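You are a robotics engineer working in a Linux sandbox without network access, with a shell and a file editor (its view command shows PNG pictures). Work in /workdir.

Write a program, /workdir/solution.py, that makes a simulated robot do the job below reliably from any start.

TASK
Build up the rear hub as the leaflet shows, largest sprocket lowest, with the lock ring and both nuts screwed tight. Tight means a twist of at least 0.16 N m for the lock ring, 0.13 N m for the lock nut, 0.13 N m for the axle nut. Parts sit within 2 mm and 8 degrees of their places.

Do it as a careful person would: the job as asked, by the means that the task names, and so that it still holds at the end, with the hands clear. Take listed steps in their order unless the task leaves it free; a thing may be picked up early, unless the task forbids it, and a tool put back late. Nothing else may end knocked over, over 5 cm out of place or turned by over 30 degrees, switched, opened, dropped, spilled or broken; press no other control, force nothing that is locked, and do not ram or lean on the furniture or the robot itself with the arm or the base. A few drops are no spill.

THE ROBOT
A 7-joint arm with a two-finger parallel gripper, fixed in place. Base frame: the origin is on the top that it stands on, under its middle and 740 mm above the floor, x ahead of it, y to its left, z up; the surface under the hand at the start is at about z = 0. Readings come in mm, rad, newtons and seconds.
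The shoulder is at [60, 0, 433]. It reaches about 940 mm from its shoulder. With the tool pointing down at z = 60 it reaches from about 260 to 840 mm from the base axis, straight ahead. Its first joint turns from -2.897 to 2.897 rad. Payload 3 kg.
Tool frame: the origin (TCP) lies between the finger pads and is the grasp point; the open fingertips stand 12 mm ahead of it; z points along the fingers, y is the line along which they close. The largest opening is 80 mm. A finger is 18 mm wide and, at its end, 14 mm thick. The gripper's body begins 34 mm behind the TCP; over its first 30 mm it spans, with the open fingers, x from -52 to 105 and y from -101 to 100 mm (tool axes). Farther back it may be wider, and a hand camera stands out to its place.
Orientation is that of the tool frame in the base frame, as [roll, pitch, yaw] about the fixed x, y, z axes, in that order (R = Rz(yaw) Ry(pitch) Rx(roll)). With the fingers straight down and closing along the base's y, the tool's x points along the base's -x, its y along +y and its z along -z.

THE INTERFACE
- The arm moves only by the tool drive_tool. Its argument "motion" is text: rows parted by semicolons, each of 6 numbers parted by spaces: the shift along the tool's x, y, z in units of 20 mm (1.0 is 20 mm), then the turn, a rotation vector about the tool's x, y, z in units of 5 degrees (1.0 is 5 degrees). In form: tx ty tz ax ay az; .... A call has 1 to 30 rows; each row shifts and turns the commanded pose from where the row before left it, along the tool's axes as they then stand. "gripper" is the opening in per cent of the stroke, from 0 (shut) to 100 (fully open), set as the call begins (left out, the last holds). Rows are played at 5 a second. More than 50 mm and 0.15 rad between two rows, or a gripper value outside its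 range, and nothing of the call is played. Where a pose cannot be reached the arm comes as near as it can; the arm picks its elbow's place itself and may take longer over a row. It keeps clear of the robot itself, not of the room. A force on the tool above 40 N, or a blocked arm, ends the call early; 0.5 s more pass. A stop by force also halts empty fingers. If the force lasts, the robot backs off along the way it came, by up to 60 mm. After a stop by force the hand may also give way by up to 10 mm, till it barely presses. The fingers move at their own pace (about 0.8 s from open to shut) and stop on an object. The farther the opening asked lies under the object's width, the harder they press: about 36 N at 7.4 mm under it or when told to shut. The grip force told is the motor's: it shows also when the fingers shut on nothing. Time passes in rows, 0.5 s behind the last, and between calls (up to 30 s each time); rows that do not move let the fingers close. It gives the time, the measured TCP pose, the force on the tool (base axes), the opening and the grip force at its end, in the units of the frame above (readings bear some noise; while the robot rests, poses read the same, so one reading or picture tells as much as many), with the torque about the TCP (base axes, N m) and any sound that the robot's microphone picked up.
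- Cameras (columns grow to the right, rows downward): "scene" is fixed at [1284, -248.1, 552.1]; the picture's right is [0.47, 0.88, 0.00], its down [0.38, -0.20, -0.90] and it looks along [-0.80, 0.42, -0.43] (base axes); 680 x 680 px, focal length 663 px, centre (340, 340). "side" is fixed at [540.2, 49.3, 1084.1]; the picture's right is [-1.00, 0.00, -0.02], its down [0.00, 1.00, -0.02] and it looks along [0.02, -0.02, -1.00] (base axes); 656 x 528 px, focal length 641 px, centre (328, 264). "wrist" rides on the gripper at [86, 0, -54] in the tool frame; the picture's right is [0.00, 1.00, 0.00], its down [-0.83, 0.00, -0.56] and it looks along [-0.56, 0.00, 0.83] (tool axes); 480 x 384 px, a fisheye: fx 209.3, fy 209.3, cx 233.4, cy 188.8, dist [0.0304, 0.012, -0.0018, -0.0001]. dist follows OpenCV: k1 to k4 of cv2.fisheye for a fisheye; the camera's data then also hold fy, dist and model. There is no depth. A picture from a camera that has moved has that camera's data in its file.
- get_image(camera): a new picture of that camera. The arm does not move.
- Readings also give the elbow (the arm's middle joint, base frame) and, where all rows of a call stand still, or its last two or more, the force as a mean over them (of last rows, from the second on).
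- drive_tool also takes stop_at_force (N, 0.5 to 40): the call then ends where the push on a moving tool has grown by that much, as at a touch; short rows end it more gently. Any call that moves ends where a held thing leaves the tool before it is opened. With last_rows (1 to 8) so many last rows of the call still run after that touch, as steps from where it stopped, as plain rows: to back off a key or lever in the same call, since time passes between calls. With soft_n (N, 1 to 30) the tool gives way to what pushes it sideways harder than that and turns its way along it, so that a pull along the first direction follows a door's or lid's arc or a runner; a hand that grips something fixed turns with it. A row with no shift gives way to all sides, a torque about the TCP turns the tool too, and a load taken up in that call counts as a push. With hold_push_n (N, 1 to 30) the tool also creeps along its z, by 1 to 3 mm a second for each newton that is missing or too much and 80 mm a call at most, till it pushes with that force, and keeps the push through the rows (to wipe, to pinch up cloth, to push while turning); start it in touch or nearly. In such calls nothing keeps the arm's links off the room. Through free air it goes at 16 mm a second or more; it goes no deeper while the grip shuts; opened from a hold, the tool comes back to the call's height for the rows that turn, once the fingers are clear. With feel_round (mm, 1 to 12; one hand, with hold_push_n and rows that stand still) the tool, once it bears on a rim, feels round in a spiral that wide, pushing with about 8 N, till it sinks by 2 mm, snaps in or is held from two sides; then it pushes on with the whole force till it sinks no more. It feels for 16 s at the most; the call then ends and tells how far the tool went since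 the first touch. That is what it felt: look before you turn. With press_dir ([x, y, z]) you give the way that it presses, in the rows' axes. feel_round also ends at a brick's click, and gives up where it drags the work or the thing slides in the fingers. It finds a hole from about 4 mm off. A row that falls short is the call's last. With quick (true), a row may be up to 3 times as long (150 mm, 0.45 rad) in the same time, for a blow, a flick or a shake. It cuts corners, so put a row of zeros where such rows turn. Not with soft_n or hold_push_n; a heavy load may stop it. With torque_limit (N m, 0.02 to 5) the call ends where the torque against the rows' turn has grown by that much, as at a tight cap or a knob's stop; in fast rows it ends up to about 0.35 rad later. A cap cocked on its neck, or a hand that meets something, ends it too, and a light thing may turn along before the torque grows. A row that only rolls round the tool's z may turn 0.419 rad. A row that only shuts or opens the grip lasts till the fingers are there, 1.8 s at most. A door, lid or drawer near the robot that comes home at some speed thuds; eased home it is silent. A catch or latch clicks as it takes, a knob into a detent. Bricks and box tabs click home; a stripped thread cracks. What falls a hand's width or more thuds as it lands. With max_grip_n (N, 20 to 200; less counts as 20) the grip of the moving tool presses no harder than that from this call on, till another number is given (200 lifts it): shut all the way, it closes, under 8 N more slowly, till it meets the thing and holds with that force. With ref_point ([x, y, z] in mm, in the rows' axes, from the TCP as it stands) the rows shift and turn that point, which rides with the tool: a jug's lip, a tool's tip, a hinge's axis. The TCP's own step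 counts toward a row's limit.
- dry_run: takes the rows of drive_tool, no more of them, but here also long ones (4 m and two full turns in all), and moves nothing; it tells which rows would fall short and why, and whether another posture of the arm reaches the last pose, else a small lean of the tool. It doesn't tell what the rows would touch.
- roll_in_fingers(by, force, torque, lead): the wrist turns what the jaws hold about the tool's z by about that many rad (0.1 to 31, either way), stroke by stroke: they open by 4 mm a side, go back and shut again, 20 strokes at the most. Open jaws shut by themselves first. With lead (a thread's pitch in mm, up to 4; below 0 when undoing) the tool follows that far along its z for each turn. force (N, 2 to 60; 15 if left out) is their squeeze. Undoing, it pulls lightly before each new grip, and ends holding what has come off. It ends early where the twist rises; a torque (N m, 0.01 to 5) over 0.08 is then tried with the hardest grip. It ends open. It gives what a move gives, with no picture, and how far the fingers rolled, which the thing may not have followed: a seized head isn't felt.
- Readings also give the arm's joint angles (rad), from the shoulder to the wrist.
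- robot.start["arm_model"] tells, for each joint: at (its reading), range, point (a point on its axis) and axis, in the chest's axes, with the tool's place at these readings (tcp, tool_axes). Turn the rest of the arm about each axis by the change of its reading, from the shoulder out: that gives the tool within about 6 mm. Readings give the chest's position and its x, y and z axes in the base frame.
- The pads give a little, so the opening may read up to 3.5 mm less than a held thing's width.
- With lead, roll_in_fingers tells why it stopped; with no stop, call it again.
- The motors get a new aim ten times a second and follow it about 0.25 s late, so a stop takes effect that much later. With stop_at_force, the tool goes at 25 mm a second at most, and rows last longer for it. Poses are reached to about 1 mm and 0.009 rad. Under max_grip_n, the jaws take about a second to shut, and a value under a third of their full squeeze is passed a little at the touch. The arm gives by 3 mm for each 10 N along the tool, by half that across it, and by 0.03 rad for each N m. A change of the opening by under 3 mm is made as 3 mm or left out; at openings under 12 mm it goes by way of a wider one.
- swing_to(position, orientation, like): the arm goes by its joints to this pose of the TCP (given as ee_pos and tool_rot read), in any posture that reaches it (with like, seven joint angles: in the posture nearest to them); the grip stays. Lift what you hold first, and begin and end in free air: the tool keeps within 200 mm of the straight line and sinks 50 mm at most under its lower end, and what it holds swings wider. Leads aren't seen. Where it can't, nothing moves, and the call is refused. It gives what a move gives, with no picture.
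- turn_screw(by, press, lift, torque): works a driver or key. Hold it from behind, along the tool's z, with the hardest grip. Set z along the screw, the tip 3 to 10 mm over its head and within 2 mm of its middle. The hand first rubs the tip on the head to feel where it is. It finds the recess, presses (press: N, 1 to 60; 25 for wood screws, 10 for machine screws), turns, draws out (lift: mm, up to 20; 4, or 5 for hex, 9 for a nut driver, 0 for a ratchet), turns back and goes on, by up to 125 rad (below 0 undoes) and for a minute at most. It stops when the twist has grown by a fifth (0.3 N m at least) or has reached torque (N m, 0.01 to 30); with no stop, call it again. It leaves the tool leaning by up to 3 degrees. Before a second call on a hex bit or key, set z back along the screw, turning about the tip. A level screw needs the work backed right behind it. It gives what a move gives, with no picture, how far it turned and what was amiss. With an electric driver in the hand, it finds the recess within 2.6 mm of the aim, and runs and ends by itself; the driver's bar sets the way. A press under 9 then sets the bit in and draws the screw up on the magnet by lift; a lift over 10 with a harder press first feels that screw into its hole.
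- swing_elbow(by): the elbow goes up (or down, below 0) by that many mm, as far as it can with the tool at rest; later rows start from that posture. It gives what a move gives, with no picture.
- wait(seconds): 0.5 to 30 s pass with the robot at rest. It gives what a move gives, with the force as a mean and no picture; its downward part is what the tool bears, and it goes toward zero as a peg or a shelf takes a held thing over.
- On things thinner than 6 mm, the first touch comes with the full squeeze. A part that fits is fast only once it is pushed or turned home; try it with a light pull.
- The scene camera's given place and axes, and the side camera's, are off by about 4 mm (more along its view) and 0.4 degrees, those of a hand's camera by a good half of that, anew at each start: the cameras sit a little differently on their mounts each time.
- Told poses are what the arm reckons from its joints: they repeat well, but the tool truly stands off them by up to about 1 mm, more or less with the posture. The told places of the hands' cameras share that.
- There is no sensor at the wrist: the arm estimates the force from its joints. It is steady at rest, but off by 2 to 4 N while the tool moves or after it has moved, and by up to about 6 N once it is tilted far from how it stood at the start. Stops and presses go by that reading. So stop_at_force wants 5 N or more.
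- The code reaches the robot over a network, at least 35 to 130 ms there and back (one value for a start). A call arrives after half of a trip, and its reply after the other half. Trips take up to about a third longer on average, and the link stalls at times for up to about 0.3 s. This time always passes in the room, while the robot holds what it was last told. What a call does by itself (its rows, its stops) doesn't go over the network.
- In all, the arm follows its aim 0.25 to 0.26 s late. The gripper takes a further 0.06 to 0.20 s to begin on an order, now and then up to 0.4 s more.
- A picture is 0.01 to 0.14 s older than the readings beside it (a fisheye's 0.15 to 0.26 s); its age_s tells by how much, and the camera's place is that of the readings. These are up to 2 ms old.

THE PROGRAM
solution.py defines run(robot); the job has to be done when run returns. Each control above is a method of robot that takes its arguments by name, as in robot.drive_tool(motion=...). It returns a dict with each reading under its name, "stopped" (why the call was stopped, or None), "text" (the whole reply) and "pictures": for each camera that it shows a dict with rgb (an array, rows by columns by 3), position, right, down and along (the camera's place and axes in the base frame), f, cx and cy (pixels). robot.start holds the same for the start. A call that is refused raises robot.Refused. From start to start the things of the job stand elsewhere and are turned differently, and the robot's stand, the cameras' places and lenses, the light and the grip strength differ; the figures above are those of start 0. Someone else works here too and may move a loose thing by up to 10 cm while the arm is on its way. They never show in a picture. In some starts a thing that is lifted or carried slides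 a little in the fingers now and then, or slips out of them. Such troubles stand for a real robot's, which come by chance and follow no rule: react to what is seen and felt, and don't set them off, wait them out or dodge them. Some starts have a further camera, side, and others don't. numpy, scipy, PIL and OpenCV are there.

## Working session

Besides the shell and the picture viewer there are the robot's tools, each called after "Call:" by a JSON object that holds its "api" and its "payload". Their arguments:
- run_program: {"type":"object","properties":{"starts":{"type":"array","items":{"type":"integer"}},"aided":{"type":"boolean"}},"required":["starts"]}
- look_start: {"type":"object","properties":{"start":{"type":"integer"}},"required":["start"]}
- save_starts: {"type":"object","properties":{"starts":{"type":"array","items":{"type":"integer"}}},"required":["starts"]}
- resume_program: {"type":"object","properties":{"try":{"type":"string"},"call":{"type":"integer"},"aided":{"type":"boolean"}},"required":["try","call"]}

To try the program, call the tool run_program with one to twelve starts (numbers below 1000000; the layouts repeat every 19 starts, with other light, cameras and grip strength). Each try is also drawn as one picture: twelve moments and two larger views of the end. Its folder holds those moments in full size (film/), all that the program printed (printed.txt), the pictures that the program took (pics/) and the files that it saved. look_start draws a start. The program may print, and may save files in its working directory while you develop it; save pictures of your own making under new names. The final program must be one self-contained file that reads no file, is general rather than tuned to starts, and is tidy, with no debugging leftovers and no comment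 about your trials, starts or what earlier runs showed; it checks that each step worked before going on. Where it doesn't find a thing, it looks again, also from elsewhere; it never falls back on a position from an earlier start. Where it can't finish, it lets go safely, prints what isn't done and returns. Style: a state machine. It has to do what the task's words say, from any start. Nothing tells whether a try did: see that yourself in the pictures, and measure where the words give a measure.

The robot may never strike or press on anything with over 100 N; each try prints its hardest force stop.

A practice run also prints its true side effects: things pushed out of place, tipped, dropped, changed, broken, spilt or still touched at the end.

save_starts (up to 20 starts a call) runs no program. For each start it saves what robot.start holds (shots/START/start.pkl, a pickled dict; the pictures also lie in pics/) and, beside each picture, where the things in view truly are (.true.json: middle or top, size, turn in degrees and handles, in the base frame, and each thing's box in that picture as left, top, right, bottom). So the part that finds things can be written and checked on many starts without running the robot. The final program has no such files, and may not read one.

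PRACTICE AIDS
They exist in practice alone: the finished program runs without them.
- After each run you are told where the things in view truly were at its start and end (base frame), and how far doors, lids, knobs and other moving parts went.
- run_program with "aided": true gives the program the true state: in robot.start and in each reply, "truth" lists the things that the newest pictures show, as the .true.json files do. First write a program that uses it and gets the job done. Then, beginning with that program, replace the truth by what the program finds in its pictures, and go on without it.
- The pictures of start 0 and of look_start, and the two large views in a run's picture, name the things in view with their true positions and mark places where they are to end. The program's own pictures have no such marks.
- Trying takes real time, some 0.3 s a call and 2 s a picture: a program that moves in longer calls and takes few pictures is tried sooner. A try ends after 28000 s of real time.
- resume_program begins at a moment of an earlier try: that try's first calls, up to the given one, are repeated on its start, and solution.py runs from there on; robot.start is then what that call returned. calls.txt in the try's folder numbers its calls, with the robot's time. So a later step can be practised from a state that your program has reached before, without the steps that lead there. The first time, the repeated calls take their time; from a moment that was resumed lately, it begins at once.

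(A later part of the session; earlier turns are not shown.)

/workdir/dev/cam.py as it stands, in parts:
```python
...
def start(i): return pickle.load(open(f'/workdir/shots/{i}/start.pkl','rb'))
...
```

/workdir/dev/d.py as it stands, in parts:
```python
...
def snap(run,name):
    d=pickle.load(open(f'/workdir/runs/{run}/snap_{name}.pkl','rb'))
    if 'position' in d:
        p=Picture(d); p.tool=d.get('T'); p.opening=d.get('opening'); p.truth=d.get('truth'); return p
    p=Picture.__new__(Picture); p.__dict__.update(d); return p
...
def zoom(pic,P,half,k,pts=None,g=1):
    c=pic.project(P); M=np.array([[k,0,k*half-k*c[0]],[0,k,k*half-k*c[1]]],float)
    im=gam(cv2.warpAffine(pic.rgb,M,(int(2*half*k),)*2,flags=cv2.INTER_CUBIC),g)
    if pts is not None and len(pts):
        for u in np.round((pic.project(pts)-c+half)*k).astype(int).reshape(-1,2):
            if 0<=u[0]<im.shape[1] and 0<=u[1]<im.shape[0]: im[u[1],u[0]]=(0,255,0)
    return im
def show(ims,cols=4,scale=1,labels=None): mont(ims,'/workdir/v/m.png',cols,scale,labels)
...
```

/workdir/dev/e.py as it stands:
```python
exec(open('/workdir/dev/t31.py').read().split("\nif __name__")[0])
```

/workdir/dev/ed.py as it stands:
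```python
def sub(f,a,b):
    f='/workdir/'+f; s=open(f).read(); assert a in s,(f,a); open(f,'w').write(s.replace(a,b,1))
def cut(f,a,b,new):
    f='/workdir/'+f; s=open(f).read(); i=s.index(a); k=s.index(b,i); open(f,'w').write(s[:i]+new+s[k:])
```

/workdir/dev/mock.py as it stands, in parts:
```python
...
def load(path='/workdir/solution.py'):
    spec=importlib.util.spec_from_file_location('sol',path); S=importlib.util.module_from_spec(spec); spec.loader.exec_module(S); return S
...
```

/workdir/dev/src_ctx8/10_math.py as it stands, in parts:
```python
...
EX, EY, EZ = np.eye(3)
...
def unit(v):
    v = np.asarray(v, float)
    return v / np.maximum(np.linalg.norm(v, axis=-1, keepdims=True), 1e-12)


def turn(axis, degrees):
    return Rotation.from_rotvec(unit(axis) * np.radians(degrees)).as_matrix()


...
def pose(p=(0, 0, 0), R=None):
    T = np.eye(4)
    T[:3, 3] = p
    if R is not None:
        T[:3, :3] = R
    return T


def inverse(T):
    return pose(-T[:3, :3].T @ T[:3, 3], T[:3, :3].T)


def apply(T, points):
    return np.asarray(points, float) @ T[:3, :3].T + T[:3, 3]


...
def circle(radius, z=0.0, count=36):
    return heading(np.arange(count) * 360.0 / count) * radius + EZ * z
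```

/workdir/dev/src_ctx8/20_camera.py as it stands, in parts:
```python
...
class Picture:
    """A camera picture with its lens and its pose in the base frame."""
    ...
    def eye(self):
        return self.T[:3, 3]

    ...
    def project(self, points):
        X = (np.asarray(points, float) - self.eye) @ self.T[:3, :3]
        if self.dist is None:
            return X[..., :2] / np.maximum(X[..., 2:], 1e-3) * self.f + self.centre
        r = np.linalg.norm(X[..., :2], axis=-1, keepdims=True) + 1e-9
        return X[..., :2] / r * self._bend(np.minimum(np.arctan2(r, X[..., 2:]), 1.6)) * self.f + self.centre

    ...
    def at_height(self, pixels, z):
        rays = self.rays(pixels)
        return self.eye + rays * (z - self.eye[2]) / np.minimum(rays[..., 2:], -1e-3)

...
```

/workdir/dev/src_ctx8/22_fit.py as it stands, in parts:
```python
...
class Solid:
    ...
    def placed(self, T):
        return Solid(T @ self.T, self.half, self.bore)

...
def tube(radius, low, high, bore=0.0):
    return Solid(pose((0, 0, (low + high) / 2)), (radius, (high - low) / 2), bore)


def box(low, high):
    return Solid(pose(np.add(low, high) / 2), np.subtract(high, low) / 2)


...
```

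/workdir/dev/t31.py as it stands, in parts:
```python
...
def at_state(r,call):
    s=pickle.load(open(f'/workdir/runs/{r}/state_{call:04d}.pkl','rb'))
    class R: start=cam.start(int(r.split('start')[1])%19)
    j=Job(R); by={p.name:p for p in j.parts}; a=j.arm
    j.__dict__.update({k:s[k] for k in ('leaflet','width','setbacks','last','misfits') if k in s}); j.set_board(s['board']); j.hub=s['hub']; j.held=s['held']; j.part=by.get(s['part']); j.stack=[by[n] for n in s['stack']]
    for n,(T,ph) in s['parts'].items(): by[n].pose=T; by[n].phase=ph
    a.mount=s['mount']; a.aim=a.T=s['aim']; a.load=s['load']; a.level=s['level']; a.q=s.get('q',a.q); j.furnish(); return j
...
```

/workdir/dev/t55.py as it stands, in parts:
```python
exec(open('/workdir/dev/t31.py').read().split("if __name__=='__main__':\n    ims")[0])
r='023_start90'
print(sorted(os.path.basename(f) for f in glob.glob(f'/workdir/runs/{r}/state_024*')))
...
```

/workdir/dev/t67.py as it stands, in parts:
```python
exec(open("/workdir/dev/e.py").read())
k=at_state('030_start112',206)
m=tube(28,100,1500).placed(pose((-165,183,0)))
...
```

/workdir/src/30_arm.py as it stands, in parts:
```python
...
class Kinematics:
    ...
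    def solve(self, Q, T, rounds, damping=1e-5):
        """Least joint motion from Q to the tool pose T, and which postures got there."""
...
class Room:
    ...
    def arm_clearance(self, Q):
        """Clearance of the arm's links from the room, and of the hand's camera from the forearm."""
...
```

Call:
{"api": "run_program", "payload": {"starts": [112,116], "aided": true}}

```text
start 112: the program ran to its end; ended at 6 s after 4 calls; force stops 0; side effects: none; picture: runs/031_start112/film.png
truly, at the start (base frame, mm): spoke guard middle [30.0, 345.0, 71.0], turned 90.0 degrees; twenty-eight tooth sprocket middle [80.0, 315.0, 67.0], turned 90.0 degrees; sprocket spacer middle [47.0, 630.0, 27.0], turned 90.0 degrees; twenty-four tooth sprocket middle [127.0, 380.0, 59.0], turned 90.0 degrees; sprocket spacer middle [47.0, 705.0, 27.0], turned 90.0 degrees; twenty-one tooth sprocket middle [167.0, 295.0, 53.0], turned 90.0 degrees; sprocket spacer middle [47.0, 780.0, 27.0], turned 90.0 degrees; eighteen tooth sprocket middle [203.0, 390.0, 47.0], turned 90.0 degrees; sprocket spacer middle [122.0, 630.0, 27.0], turned 90.0 degrees; sixteen tooth sprocket middle [235.0, 295.0, 43.0], turned 90.0 degrees; sprocket spacer middle [122.0, 705.0, 27.0], turned 90.0 degrees; fourteen tooth sprocket middle [270.0, 390.0, 39.0], turned 90.0 degrees; sprocket spacer middle [122.0, 780.0, 27.0], turned 90.0 degrees; twelve tooth sprocket middle [285.0, 305.0, 35.0], turned 90.0 degrees; dust seal middle [200.0, 705.0, 13.0], turned 90.0 degrees; axle sleeve middle [269.0, 556.0, 15.0], turned -170.0 degrees
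truly, at the end (base frame, mm): spoke guard middle [30.0, 345.0, 71.0], turned 90.0 degrees; twenty-eight tooth sprocket middle [80.0, 315.0, 67.0], turned 90.0 degrees; sprocket spacer middle [47.0, 630.0, 27.0], turned 90.0 degrees; twenty-four tooth sprocket middle [127.0, 380.0, 59.0], turned 90.0 degrees; sprocket spacer middle [47.0, 705.0, 27.0], turned 90.0 degrees; twenty-one tooth sprocket middle [167.0, 295.0, 53.0], turned 90.0 degrees; sprocket spacer middle [47.0, 780.0, 27.0], turned 90.0 degrees; eighteen tooth sprocket middle [203.0, 390.0, 47.0], turned 90.0 degrees; sprocket spacer middle [122.0, 630.0, 27.0], turned 90.0 degrees; sixteen tooth sprocket middle [235.0, 295.0, 43.0], turned 90.0 degrees; sprocket spacer middle [122.0, 705.0, 27.0], turned 90.0 degrees; fourteen tooth sprocket middle [270.0, 390.0, 39.0], turned 90.0 degrees; sprocket spacer middle [122.0, 780.0, 27.0], turned 90.0 degrees; twelve tooth sprocket middle [285.0, 305.0, 35.0], turned 90.0 degrees; dust seal middle [200.0, 705.0, 13.0], turned 90.0 degrees; axle sleeve middle [269.0, 556.0, 15.0], turned -170.0 degrees

start 116: the program ran to its end; ended at 6 s after 4 calls; force stops 0; side effects: none; picture: runs/031_start116/film.png
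truly, at the start (base frame, mm): spoke guard middle [345.0, 170.0, 71.0], turned 0.0 degrees; twenty-eight tooth sprocket middle [315.0, 120.0, 67.0], turned 0.0 degrees; sprocket spacer middle [630.0, 153.0, 27.0], turned 0.0 degrees; twenty-four tooth sprocket middle [380.0, 73.0, 59.0], turned 0.0 degrees; sprocket spacer middle [705.0, 153.0, 27.0], turned 0.0 degrees; twenty-one tooth sprocket middle [295.0, 33.0, 53.0], turned 0.0 degrees; sprocket spacer middle [780.0, 153.0, 27.0], turned 0.0 degrees; eighteen tooth sprocket middle [390.0, -3.0, 47.0], turned 0.0 degrees; sprocket spacer middle [630.0, 78.0, 27.0], turned 0.0 degrees; sixteen tooth sprocket middle [295.0, -35.0, 43.0], turned 0.0 degrees; sprocket spacer middle [705.0, 78.0, 27.0], turned 0.0 degrees; fourteen tooth sprocket middle [390.0, -70.0, 39.0], turned 0.0 degrees; sprocket spacer middle [780.0, 78.0, 27.0], turned 0.0 degrees; twelve tooth sprocket middle [305.0, -85.0, 35.0], turned 0.0 degrees; dust seal middle [750.0, -115.0, 9.0], turned 169.0 degrees; axle sleeve middle [748.0, 95.0, 15.0], turned -16.0 degrees
truly, at the end (base frame, mm): spoke guard middle [345.0, 170.0, 71.0], turned 0.0 degrees; twenty-eight tooth sprocket middle [315.0, 120.0, 67.0], turned 0.0 degrees; sprocket spacer middle [630.0, 153.0, 27.0], turned 0.0 degrees; twenty-four tooth sprocket middle [380.0, 73.0, 59.0], turned 0.0 degrees; sprocket spacer middle [705.0, 153.0, 27.0], turned 0.0 degrees; twenty-one tooth sprocket middle [295.0, 33.0, 53.0], turned 0.0 degrees; sprocket spacer middle [780.0, 153.0, 27.0], turned 0.0 degrees; eighteen tooth sprocket middle [390.0, -3.0, 47.0], turned 0.0 degrees; sprocket spacer middle [630.0, 78.0, 27.0], turned 0.0 degrees; sixteen tooth sprocket middle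 [295.0, -35.0, 43.0], turned 0.0 degrees; sprocket spacer middle [705.0, 78.0, 27.0], turned 0.0 degrees; fourteen tooth sprocket middle [390.0, -70.0, 39.0], turned 0.0 degrees; sprocket spacer middle [780.0, 78.0, 27.0], turned 0.0 degrees; twelve tooth sprocket middle [305.0, -85.0, 35.0], turned 0.0 degrees; dust seal middle [750.0, -115.0, 9.0], turned 169.0 degrees; axle sleeve middle [748.0, 95.0, 15.0], turned -16.0 degrees
```

```bash
cd /workdir; cat > dev/t68.py <<'E'
exec(open("/workdir/dev/e.py").read())
ims=[]
pts=np.vstack([circle(26,z,60)+(-160,168,0) for z in range(100,1300,100)])
for r in ('031_start112','031_start116'):
    for n in (1,2):
        p=snap(r,n); ims.append(zoom(p,p.eye+500*p.T[:3,2],190,1.7,pts,.6))
show(ims,2)
E
python dev/t68.py
```

```text
(no output)
```

View /workdir/v/m.png

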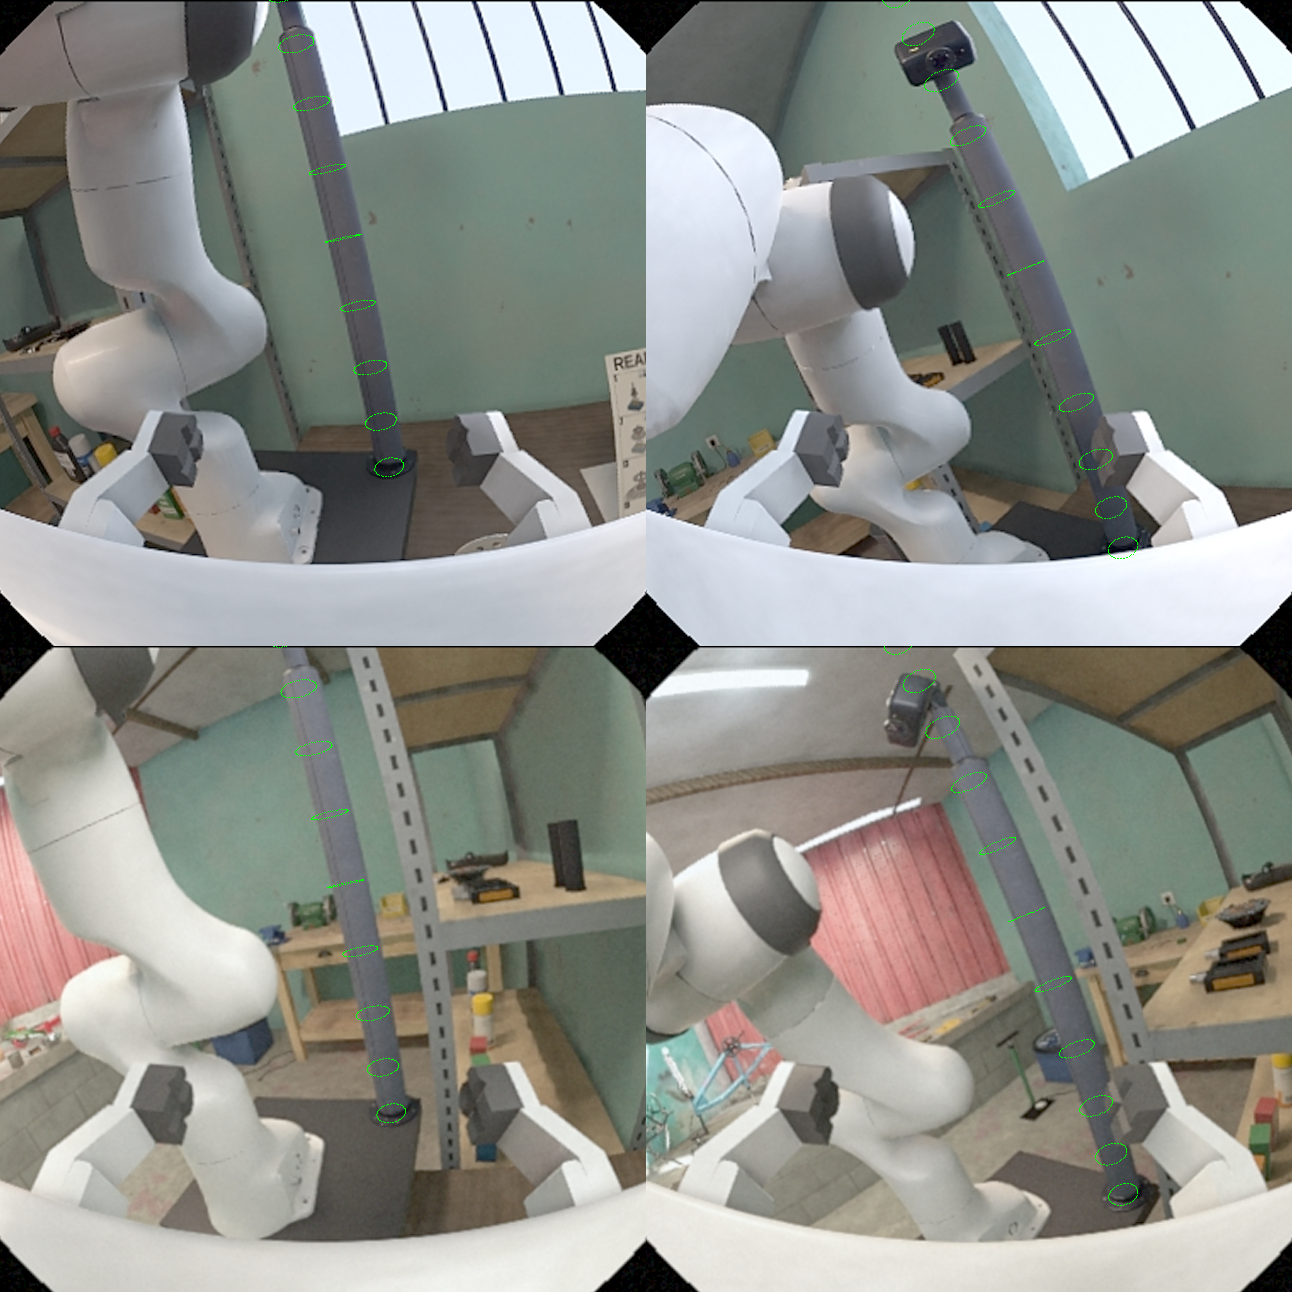

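```bash
cd /workdir; cat > dev/t69.py <<'E'
exec(open("/workdir/dev/e.py").read())
def ray(r,n,u,v):
    p=snap(r,n); c=p.project(p.eye+500*p.T[:3,2]); px=(np.array([u,v],float))/1.7-190+c
    P=p.at_height(px[None],p.eye[2]-100)[0]-p.eye
    return p.eye,unit(P)
def cross(a,b):
    A=np.c_[a[1][:2],-b[1][:2]]; t=np.linalg.solve(A,(b[0]-a[0])[:2]); return a[0]+t[0]*a[1],b[0]+t[1]*b[1]
print('post 116',cross(ray('031_start116',1,440,1100-646),ray('031_start116',2,1128-646,1030-646)))
print('mast 116',cross(ray('031_start116',1,383,1067-646),ray('031_start116',2,1098-646,1105-646)))
print('post 112',cross(ray('031_start112',1,285,400),ray('031_start112',2,1082-646,480)))
print('mast 112',cross(ray('031_start112',1,381,420),ray('031_start112',2,1112-646,508)))
for s in range(19):
    st=cam.start(s); t=[x for x in pickle.load(open('/workdir/shots/%d/start.pkl'%s,'rb')).get('truth',[])]
    j=None
import json
for s in range(19):
    t=json.load(open(glob.glob('/workdir/shots/%d/pics/*scene.true.json'%s)[0])); t=t if isinstance(t,list) else t.get('things',t)
    g=[x for x in t if 'guard' in x['name']][0]; c=np.array(g.get('centre',g.get('middle'))); yaw=g.get('yaw',g.get('turn'))
    B=pose(c-turn(EZ,yaw)@(-175,95,71),turn(EZ,yaw)); print(s,'robot in board frame',inverse(B)[:2,3],'yaw',-yaw,'mast',apply(inverse(B),(-160,168,0))[:2])
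E
python dev/t69.py
```

```text
post 116 (array([-162.62,  256.95,  122.37]), array([-162.62,  256.95,  421.74]))
mast 116 (array([-166.88,  166.91,  194.68]), array([-166.88,  166.91,  294.9 ]))
post 112 (array([-476.74, -184.66,   74.21]), array([-476.74, -184.66,  -55.54]))
mast 112 (array([-161.68,  168.97,  200.37]), array([-161.68,  168.97,  196.14]))
0 robot in board frame [-520.  -75.] yaw -0.0 mast [-680.   93.]
1 robot in board frame [-520.  -75.] yaw -0.0 mast [-680.   93.]
2 robot in board frame [-520.  -75.] yaw -0.0 mast [-680.   93.]
3 robot in board frame [-520.  -75.] yaw -0.0 mast [-680.   93.]
4 robot in board frame [529.99 -75.41] yaw -135.0 mast [761.92 -81.07]
5 robot in board frame [ 529.99 -124.91] yaw -135.0 mast [ 761.92 -130.57]
6 robot in board frame [ 480. -125.] yaw 180.0 mast [ 640. -293.]
7 robot in board frame [530.69 -74.71] yaw -135.0 mast [762.62 -80.36]
8 robot in board frame [529.99 -24.5 ] yaw -135.0 mast [761.92 -30.16]
9 robot in board frame [-520.  -75.] yaw -0.0 mast [-680.   93.]
10 robot in board frame [ 529.99 -124.91] yaw 135.0 mast [ 524.33 -356.84]
11 robot in board frame [ 529.99 -124.91] yaw 135.0 mast [ 524.33 -356.84]
12 robot in board frame [530. -25.] yaw 180.0 mast [ 690. -193.]
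13 robot in board frame [ 529.99 -124.91] yaw -135.0 mast [ 761.92 -130.57]
14 robot in board frame [-520.  -75.] yaw -0.0 mast [-680.   93.]
15 robot in board frame [-520.  -75.] yaw -0.0 mast [-680.   93.]
16 robot in board frame [ 529.99 -124.91] yaw -135.0 mast [ 761.92 -130.57]
17 robot in board frame [-520.  125.] yaw -90.0 mast [-352.  285.]
18 robot in board frame [-520.  -75.] yaw -0.0 mast [-680.   93.]
```

```bash
cd /workdir; cat > dev/t68.py <<'E'
exec(open("/workdir/dev/e.py").read())
import json
def B_of(s):
    t=json.load(open(glob.glob('/workdir/shots/%d/pics/*scene.true.json'%s)[0])); t=t if isinstance(t,list) else t.get('things',t)
    g=[x for x in t if 'guard' in x['name']][0]; c=np.array(g.get('centre',g.get('middle'))); yaw=g.get('yaw',g.get('turn'))
    return pose(c-turn(EZ,yaw)@(-175,95,71),turn(EZ,yaw))
def edges(lo,hi):
    lo,hi=np.array(lo,float),np.array(hi,float); out=[]
    for ax in range(3):
        for a in (0,1):
            for b in (0,1):
                p=np.linspace(0,1,150)[:,None]*np.eye(3)[ax]; o=[i for i in range(3) if i!=ax]; p[:,o[0]]=a; p[:,o[1]]=b; out.append(lo+p*(hi-lo))
    return np.vstack(out)
pts=np.vstack([edges((-1500,160,-100),(-660,600,900)),edges((760,250,-300),(1300,600,360))])
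ims=[]
for s in (0,13,17,1,18,4,12,10):
    st=cam.start(s); p=Picture(st['pictures']['scene']); im=gam(p.rgb,.7).copy(); W=apply(B_of(s),pts)
    for u in p.project(W[(W-p.eye)@p.T[:3,2]>50]):
        if 0<=u[0]<im.shape[1] and 0<=u[1]<im.shape[0]: cv2.circle(im,(int(u[0]),int(u[1])),1,(0,255,0),-1)
    ims.append(cv2.resize(im,(440,440),interpolation=cv2.INTER_AREA))
show(ims,4)
k=at_state('030_start112',206)
for r,c2 in (('030_start116',57),('030_start116',112),('030_start129',80),('023_start90',244)):
    j=at_state(r,c2)
    for T in ([box((-1500,162,-100),(-663,600,1200)).placed(j.board)],[tube(26,100,1500).placed(pose((-162,168,0)))]):
        k.room.things={'x':T}; print(r,k.room.arm_clearance(j.arm.q[None]),end=' ')
    print()
E
python dev/t68.py
```

```text
030_start116 [4.13] 030_start116 [7.75] 
030_start116 [-0.06] 030_start116 [-3.62] 
030_start129 [-1.29] 030_start129 [1.96] 
023_start90 [1.08] 023_start90 [-9.9] 
```

View /workdir/v/m.png

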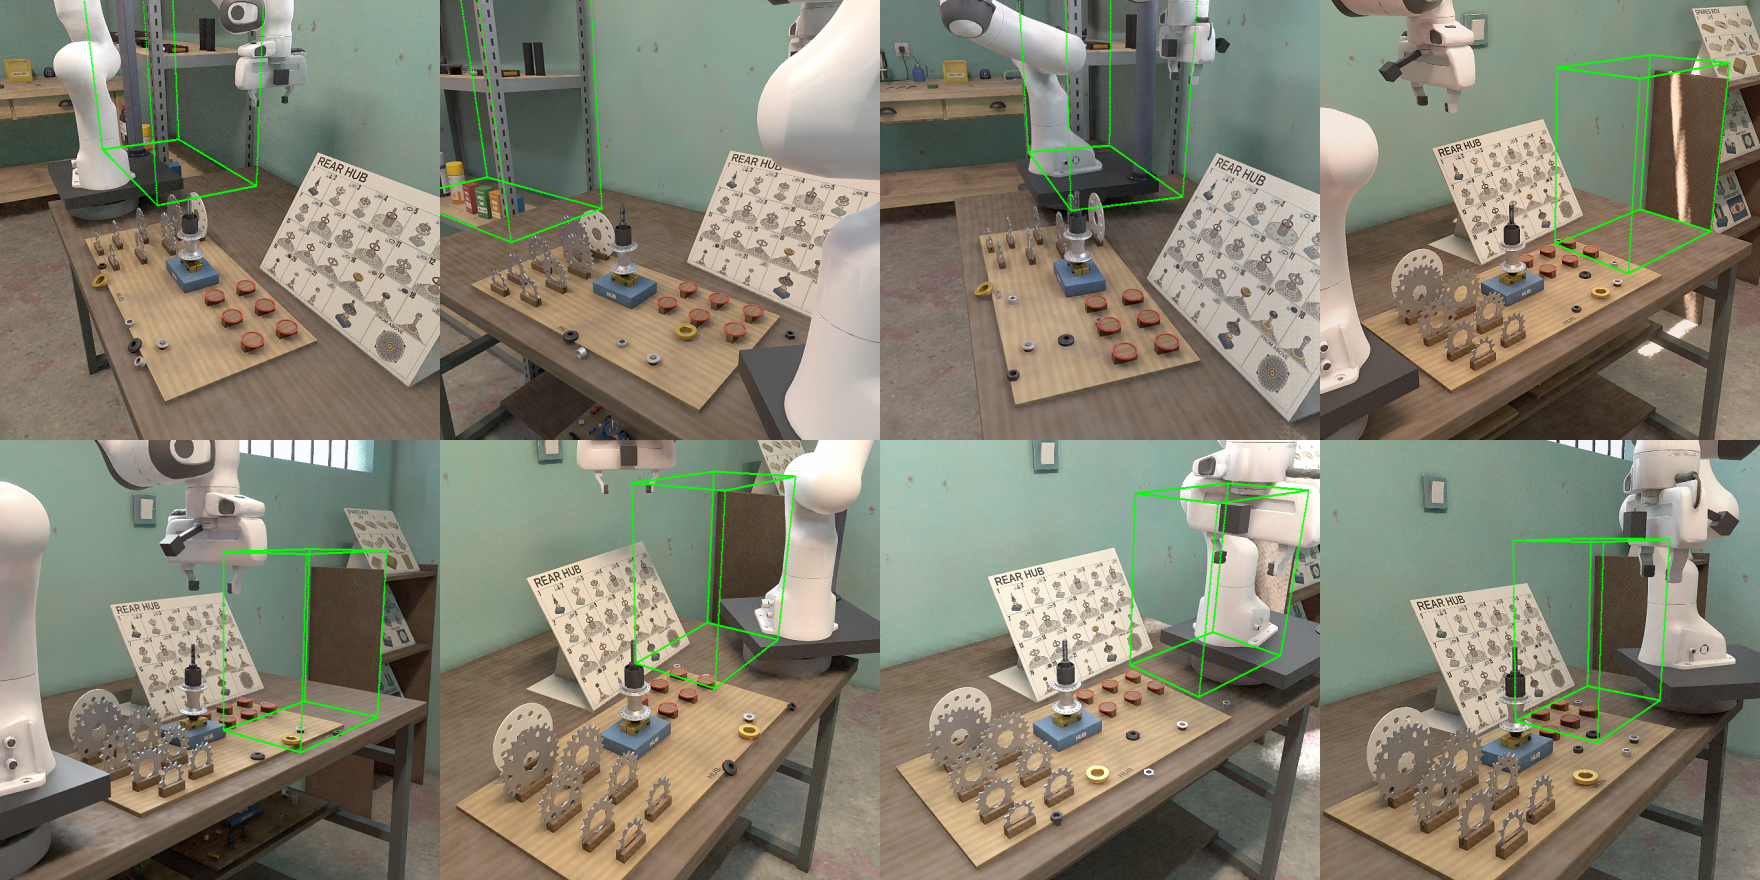

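```bash
cd /workdir && ls && ls src dev runs | head -100 && wc -l src/*.py && cat dev/build.sh && cat dev/ed.py && cat dev/e.py
```

```text
dev
pics
runs
shots
solution.py
src
start0
v
dev:
base.py
build.sh
cam.py
d.py
e.py
e1.py
e2.py
e3.py
e4.py
e5.py
e50.py
e51.py
e6.py
ed.py
flow.py
ins.py
kin.py
lg.sh
lg2.sh
log.py
mock.py
mockfit.py
mont.py
mv.py
p1.py
p2.py
p3.py
p4.py
rec.py
resumes.txt
s1.sh
src_ctx3
src_ctx4
src_ctx5
src_ctx6
src_ctx7
src_ctx8
t1.py
t10.py
t11.py
t12.py
t13.py
t14.py
t15.py
t16.py
t17.py
t18.py
t19.py
t2.py
t20.py
t21.py
t22.py
t23.py
t24.py
t25.py
t26.py
t27.py
t28.py
t29.py
t3.py
t30.py
t31.py
t32.py
t33.py
t34.py
t35.py
t36.py
t37.py
t38.py
t39.py
t4.py
t40.py
t41.py
t42.py
t43.py
t44.py
t45.py
t46.py
t47.py
t48.py
t49.py
t5.py
t50.py
t51.py
t52.py
t53.py
t54.py
t55.py
t6.py
t60.py
t61.py
t62.py
t63.py
t64.py
t65.py
t66.py
t67.py
t68.py
t69.py
    95 src/10_math.py
    88 src/20_camera.py
   215 src/22_fit.py
   123 src/25_parts.py
   171 src/27_find.py
   238 src/30_arm.py
   205 src/40_motion.py
    90 src/50_grips.py
  1187 src/60_job.py
  2412 total
#!/bin/bash
cd /workdir
python - "$@" <<'P'
import glob,re,sys
s=''.join(open(f).read() for f in sorted(glob.glob('src/*.py')))
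states=sorted(set(re.findall(r'(?:return|:|else|state =) self\.(\w+)(?=[,}\s]|$)',s[s.index('class Job'):]))&set(re.findall(r'def (\w+)\(self\):',s[s.index('class Job'):])))
states=sorted(set(states)|{'recover','take_upright'})
s+='\nSTATES_TO_LOG=%r\n'%states+open('dev/log.py').read()+''.join(open(f).read() for f in sys.argv[1:])
open('solution.py','w').write(s)
P
def sub(f,a,b):
    f='/workdir/'+f; s=open(f).read(); assert a in s,(f,a); open(f,'w').write(s.replace(a,b,1))
def cut(f,a,b,new):
    f='/workdir/'+f; s=open(f).read(); i=s.index(a); k=s.index(b,i); open(f,'w').write(s[:i]+new+s[k:])
exec(open('/workdir/dev/t31.py').read().split("\nif __name__")[0])
```

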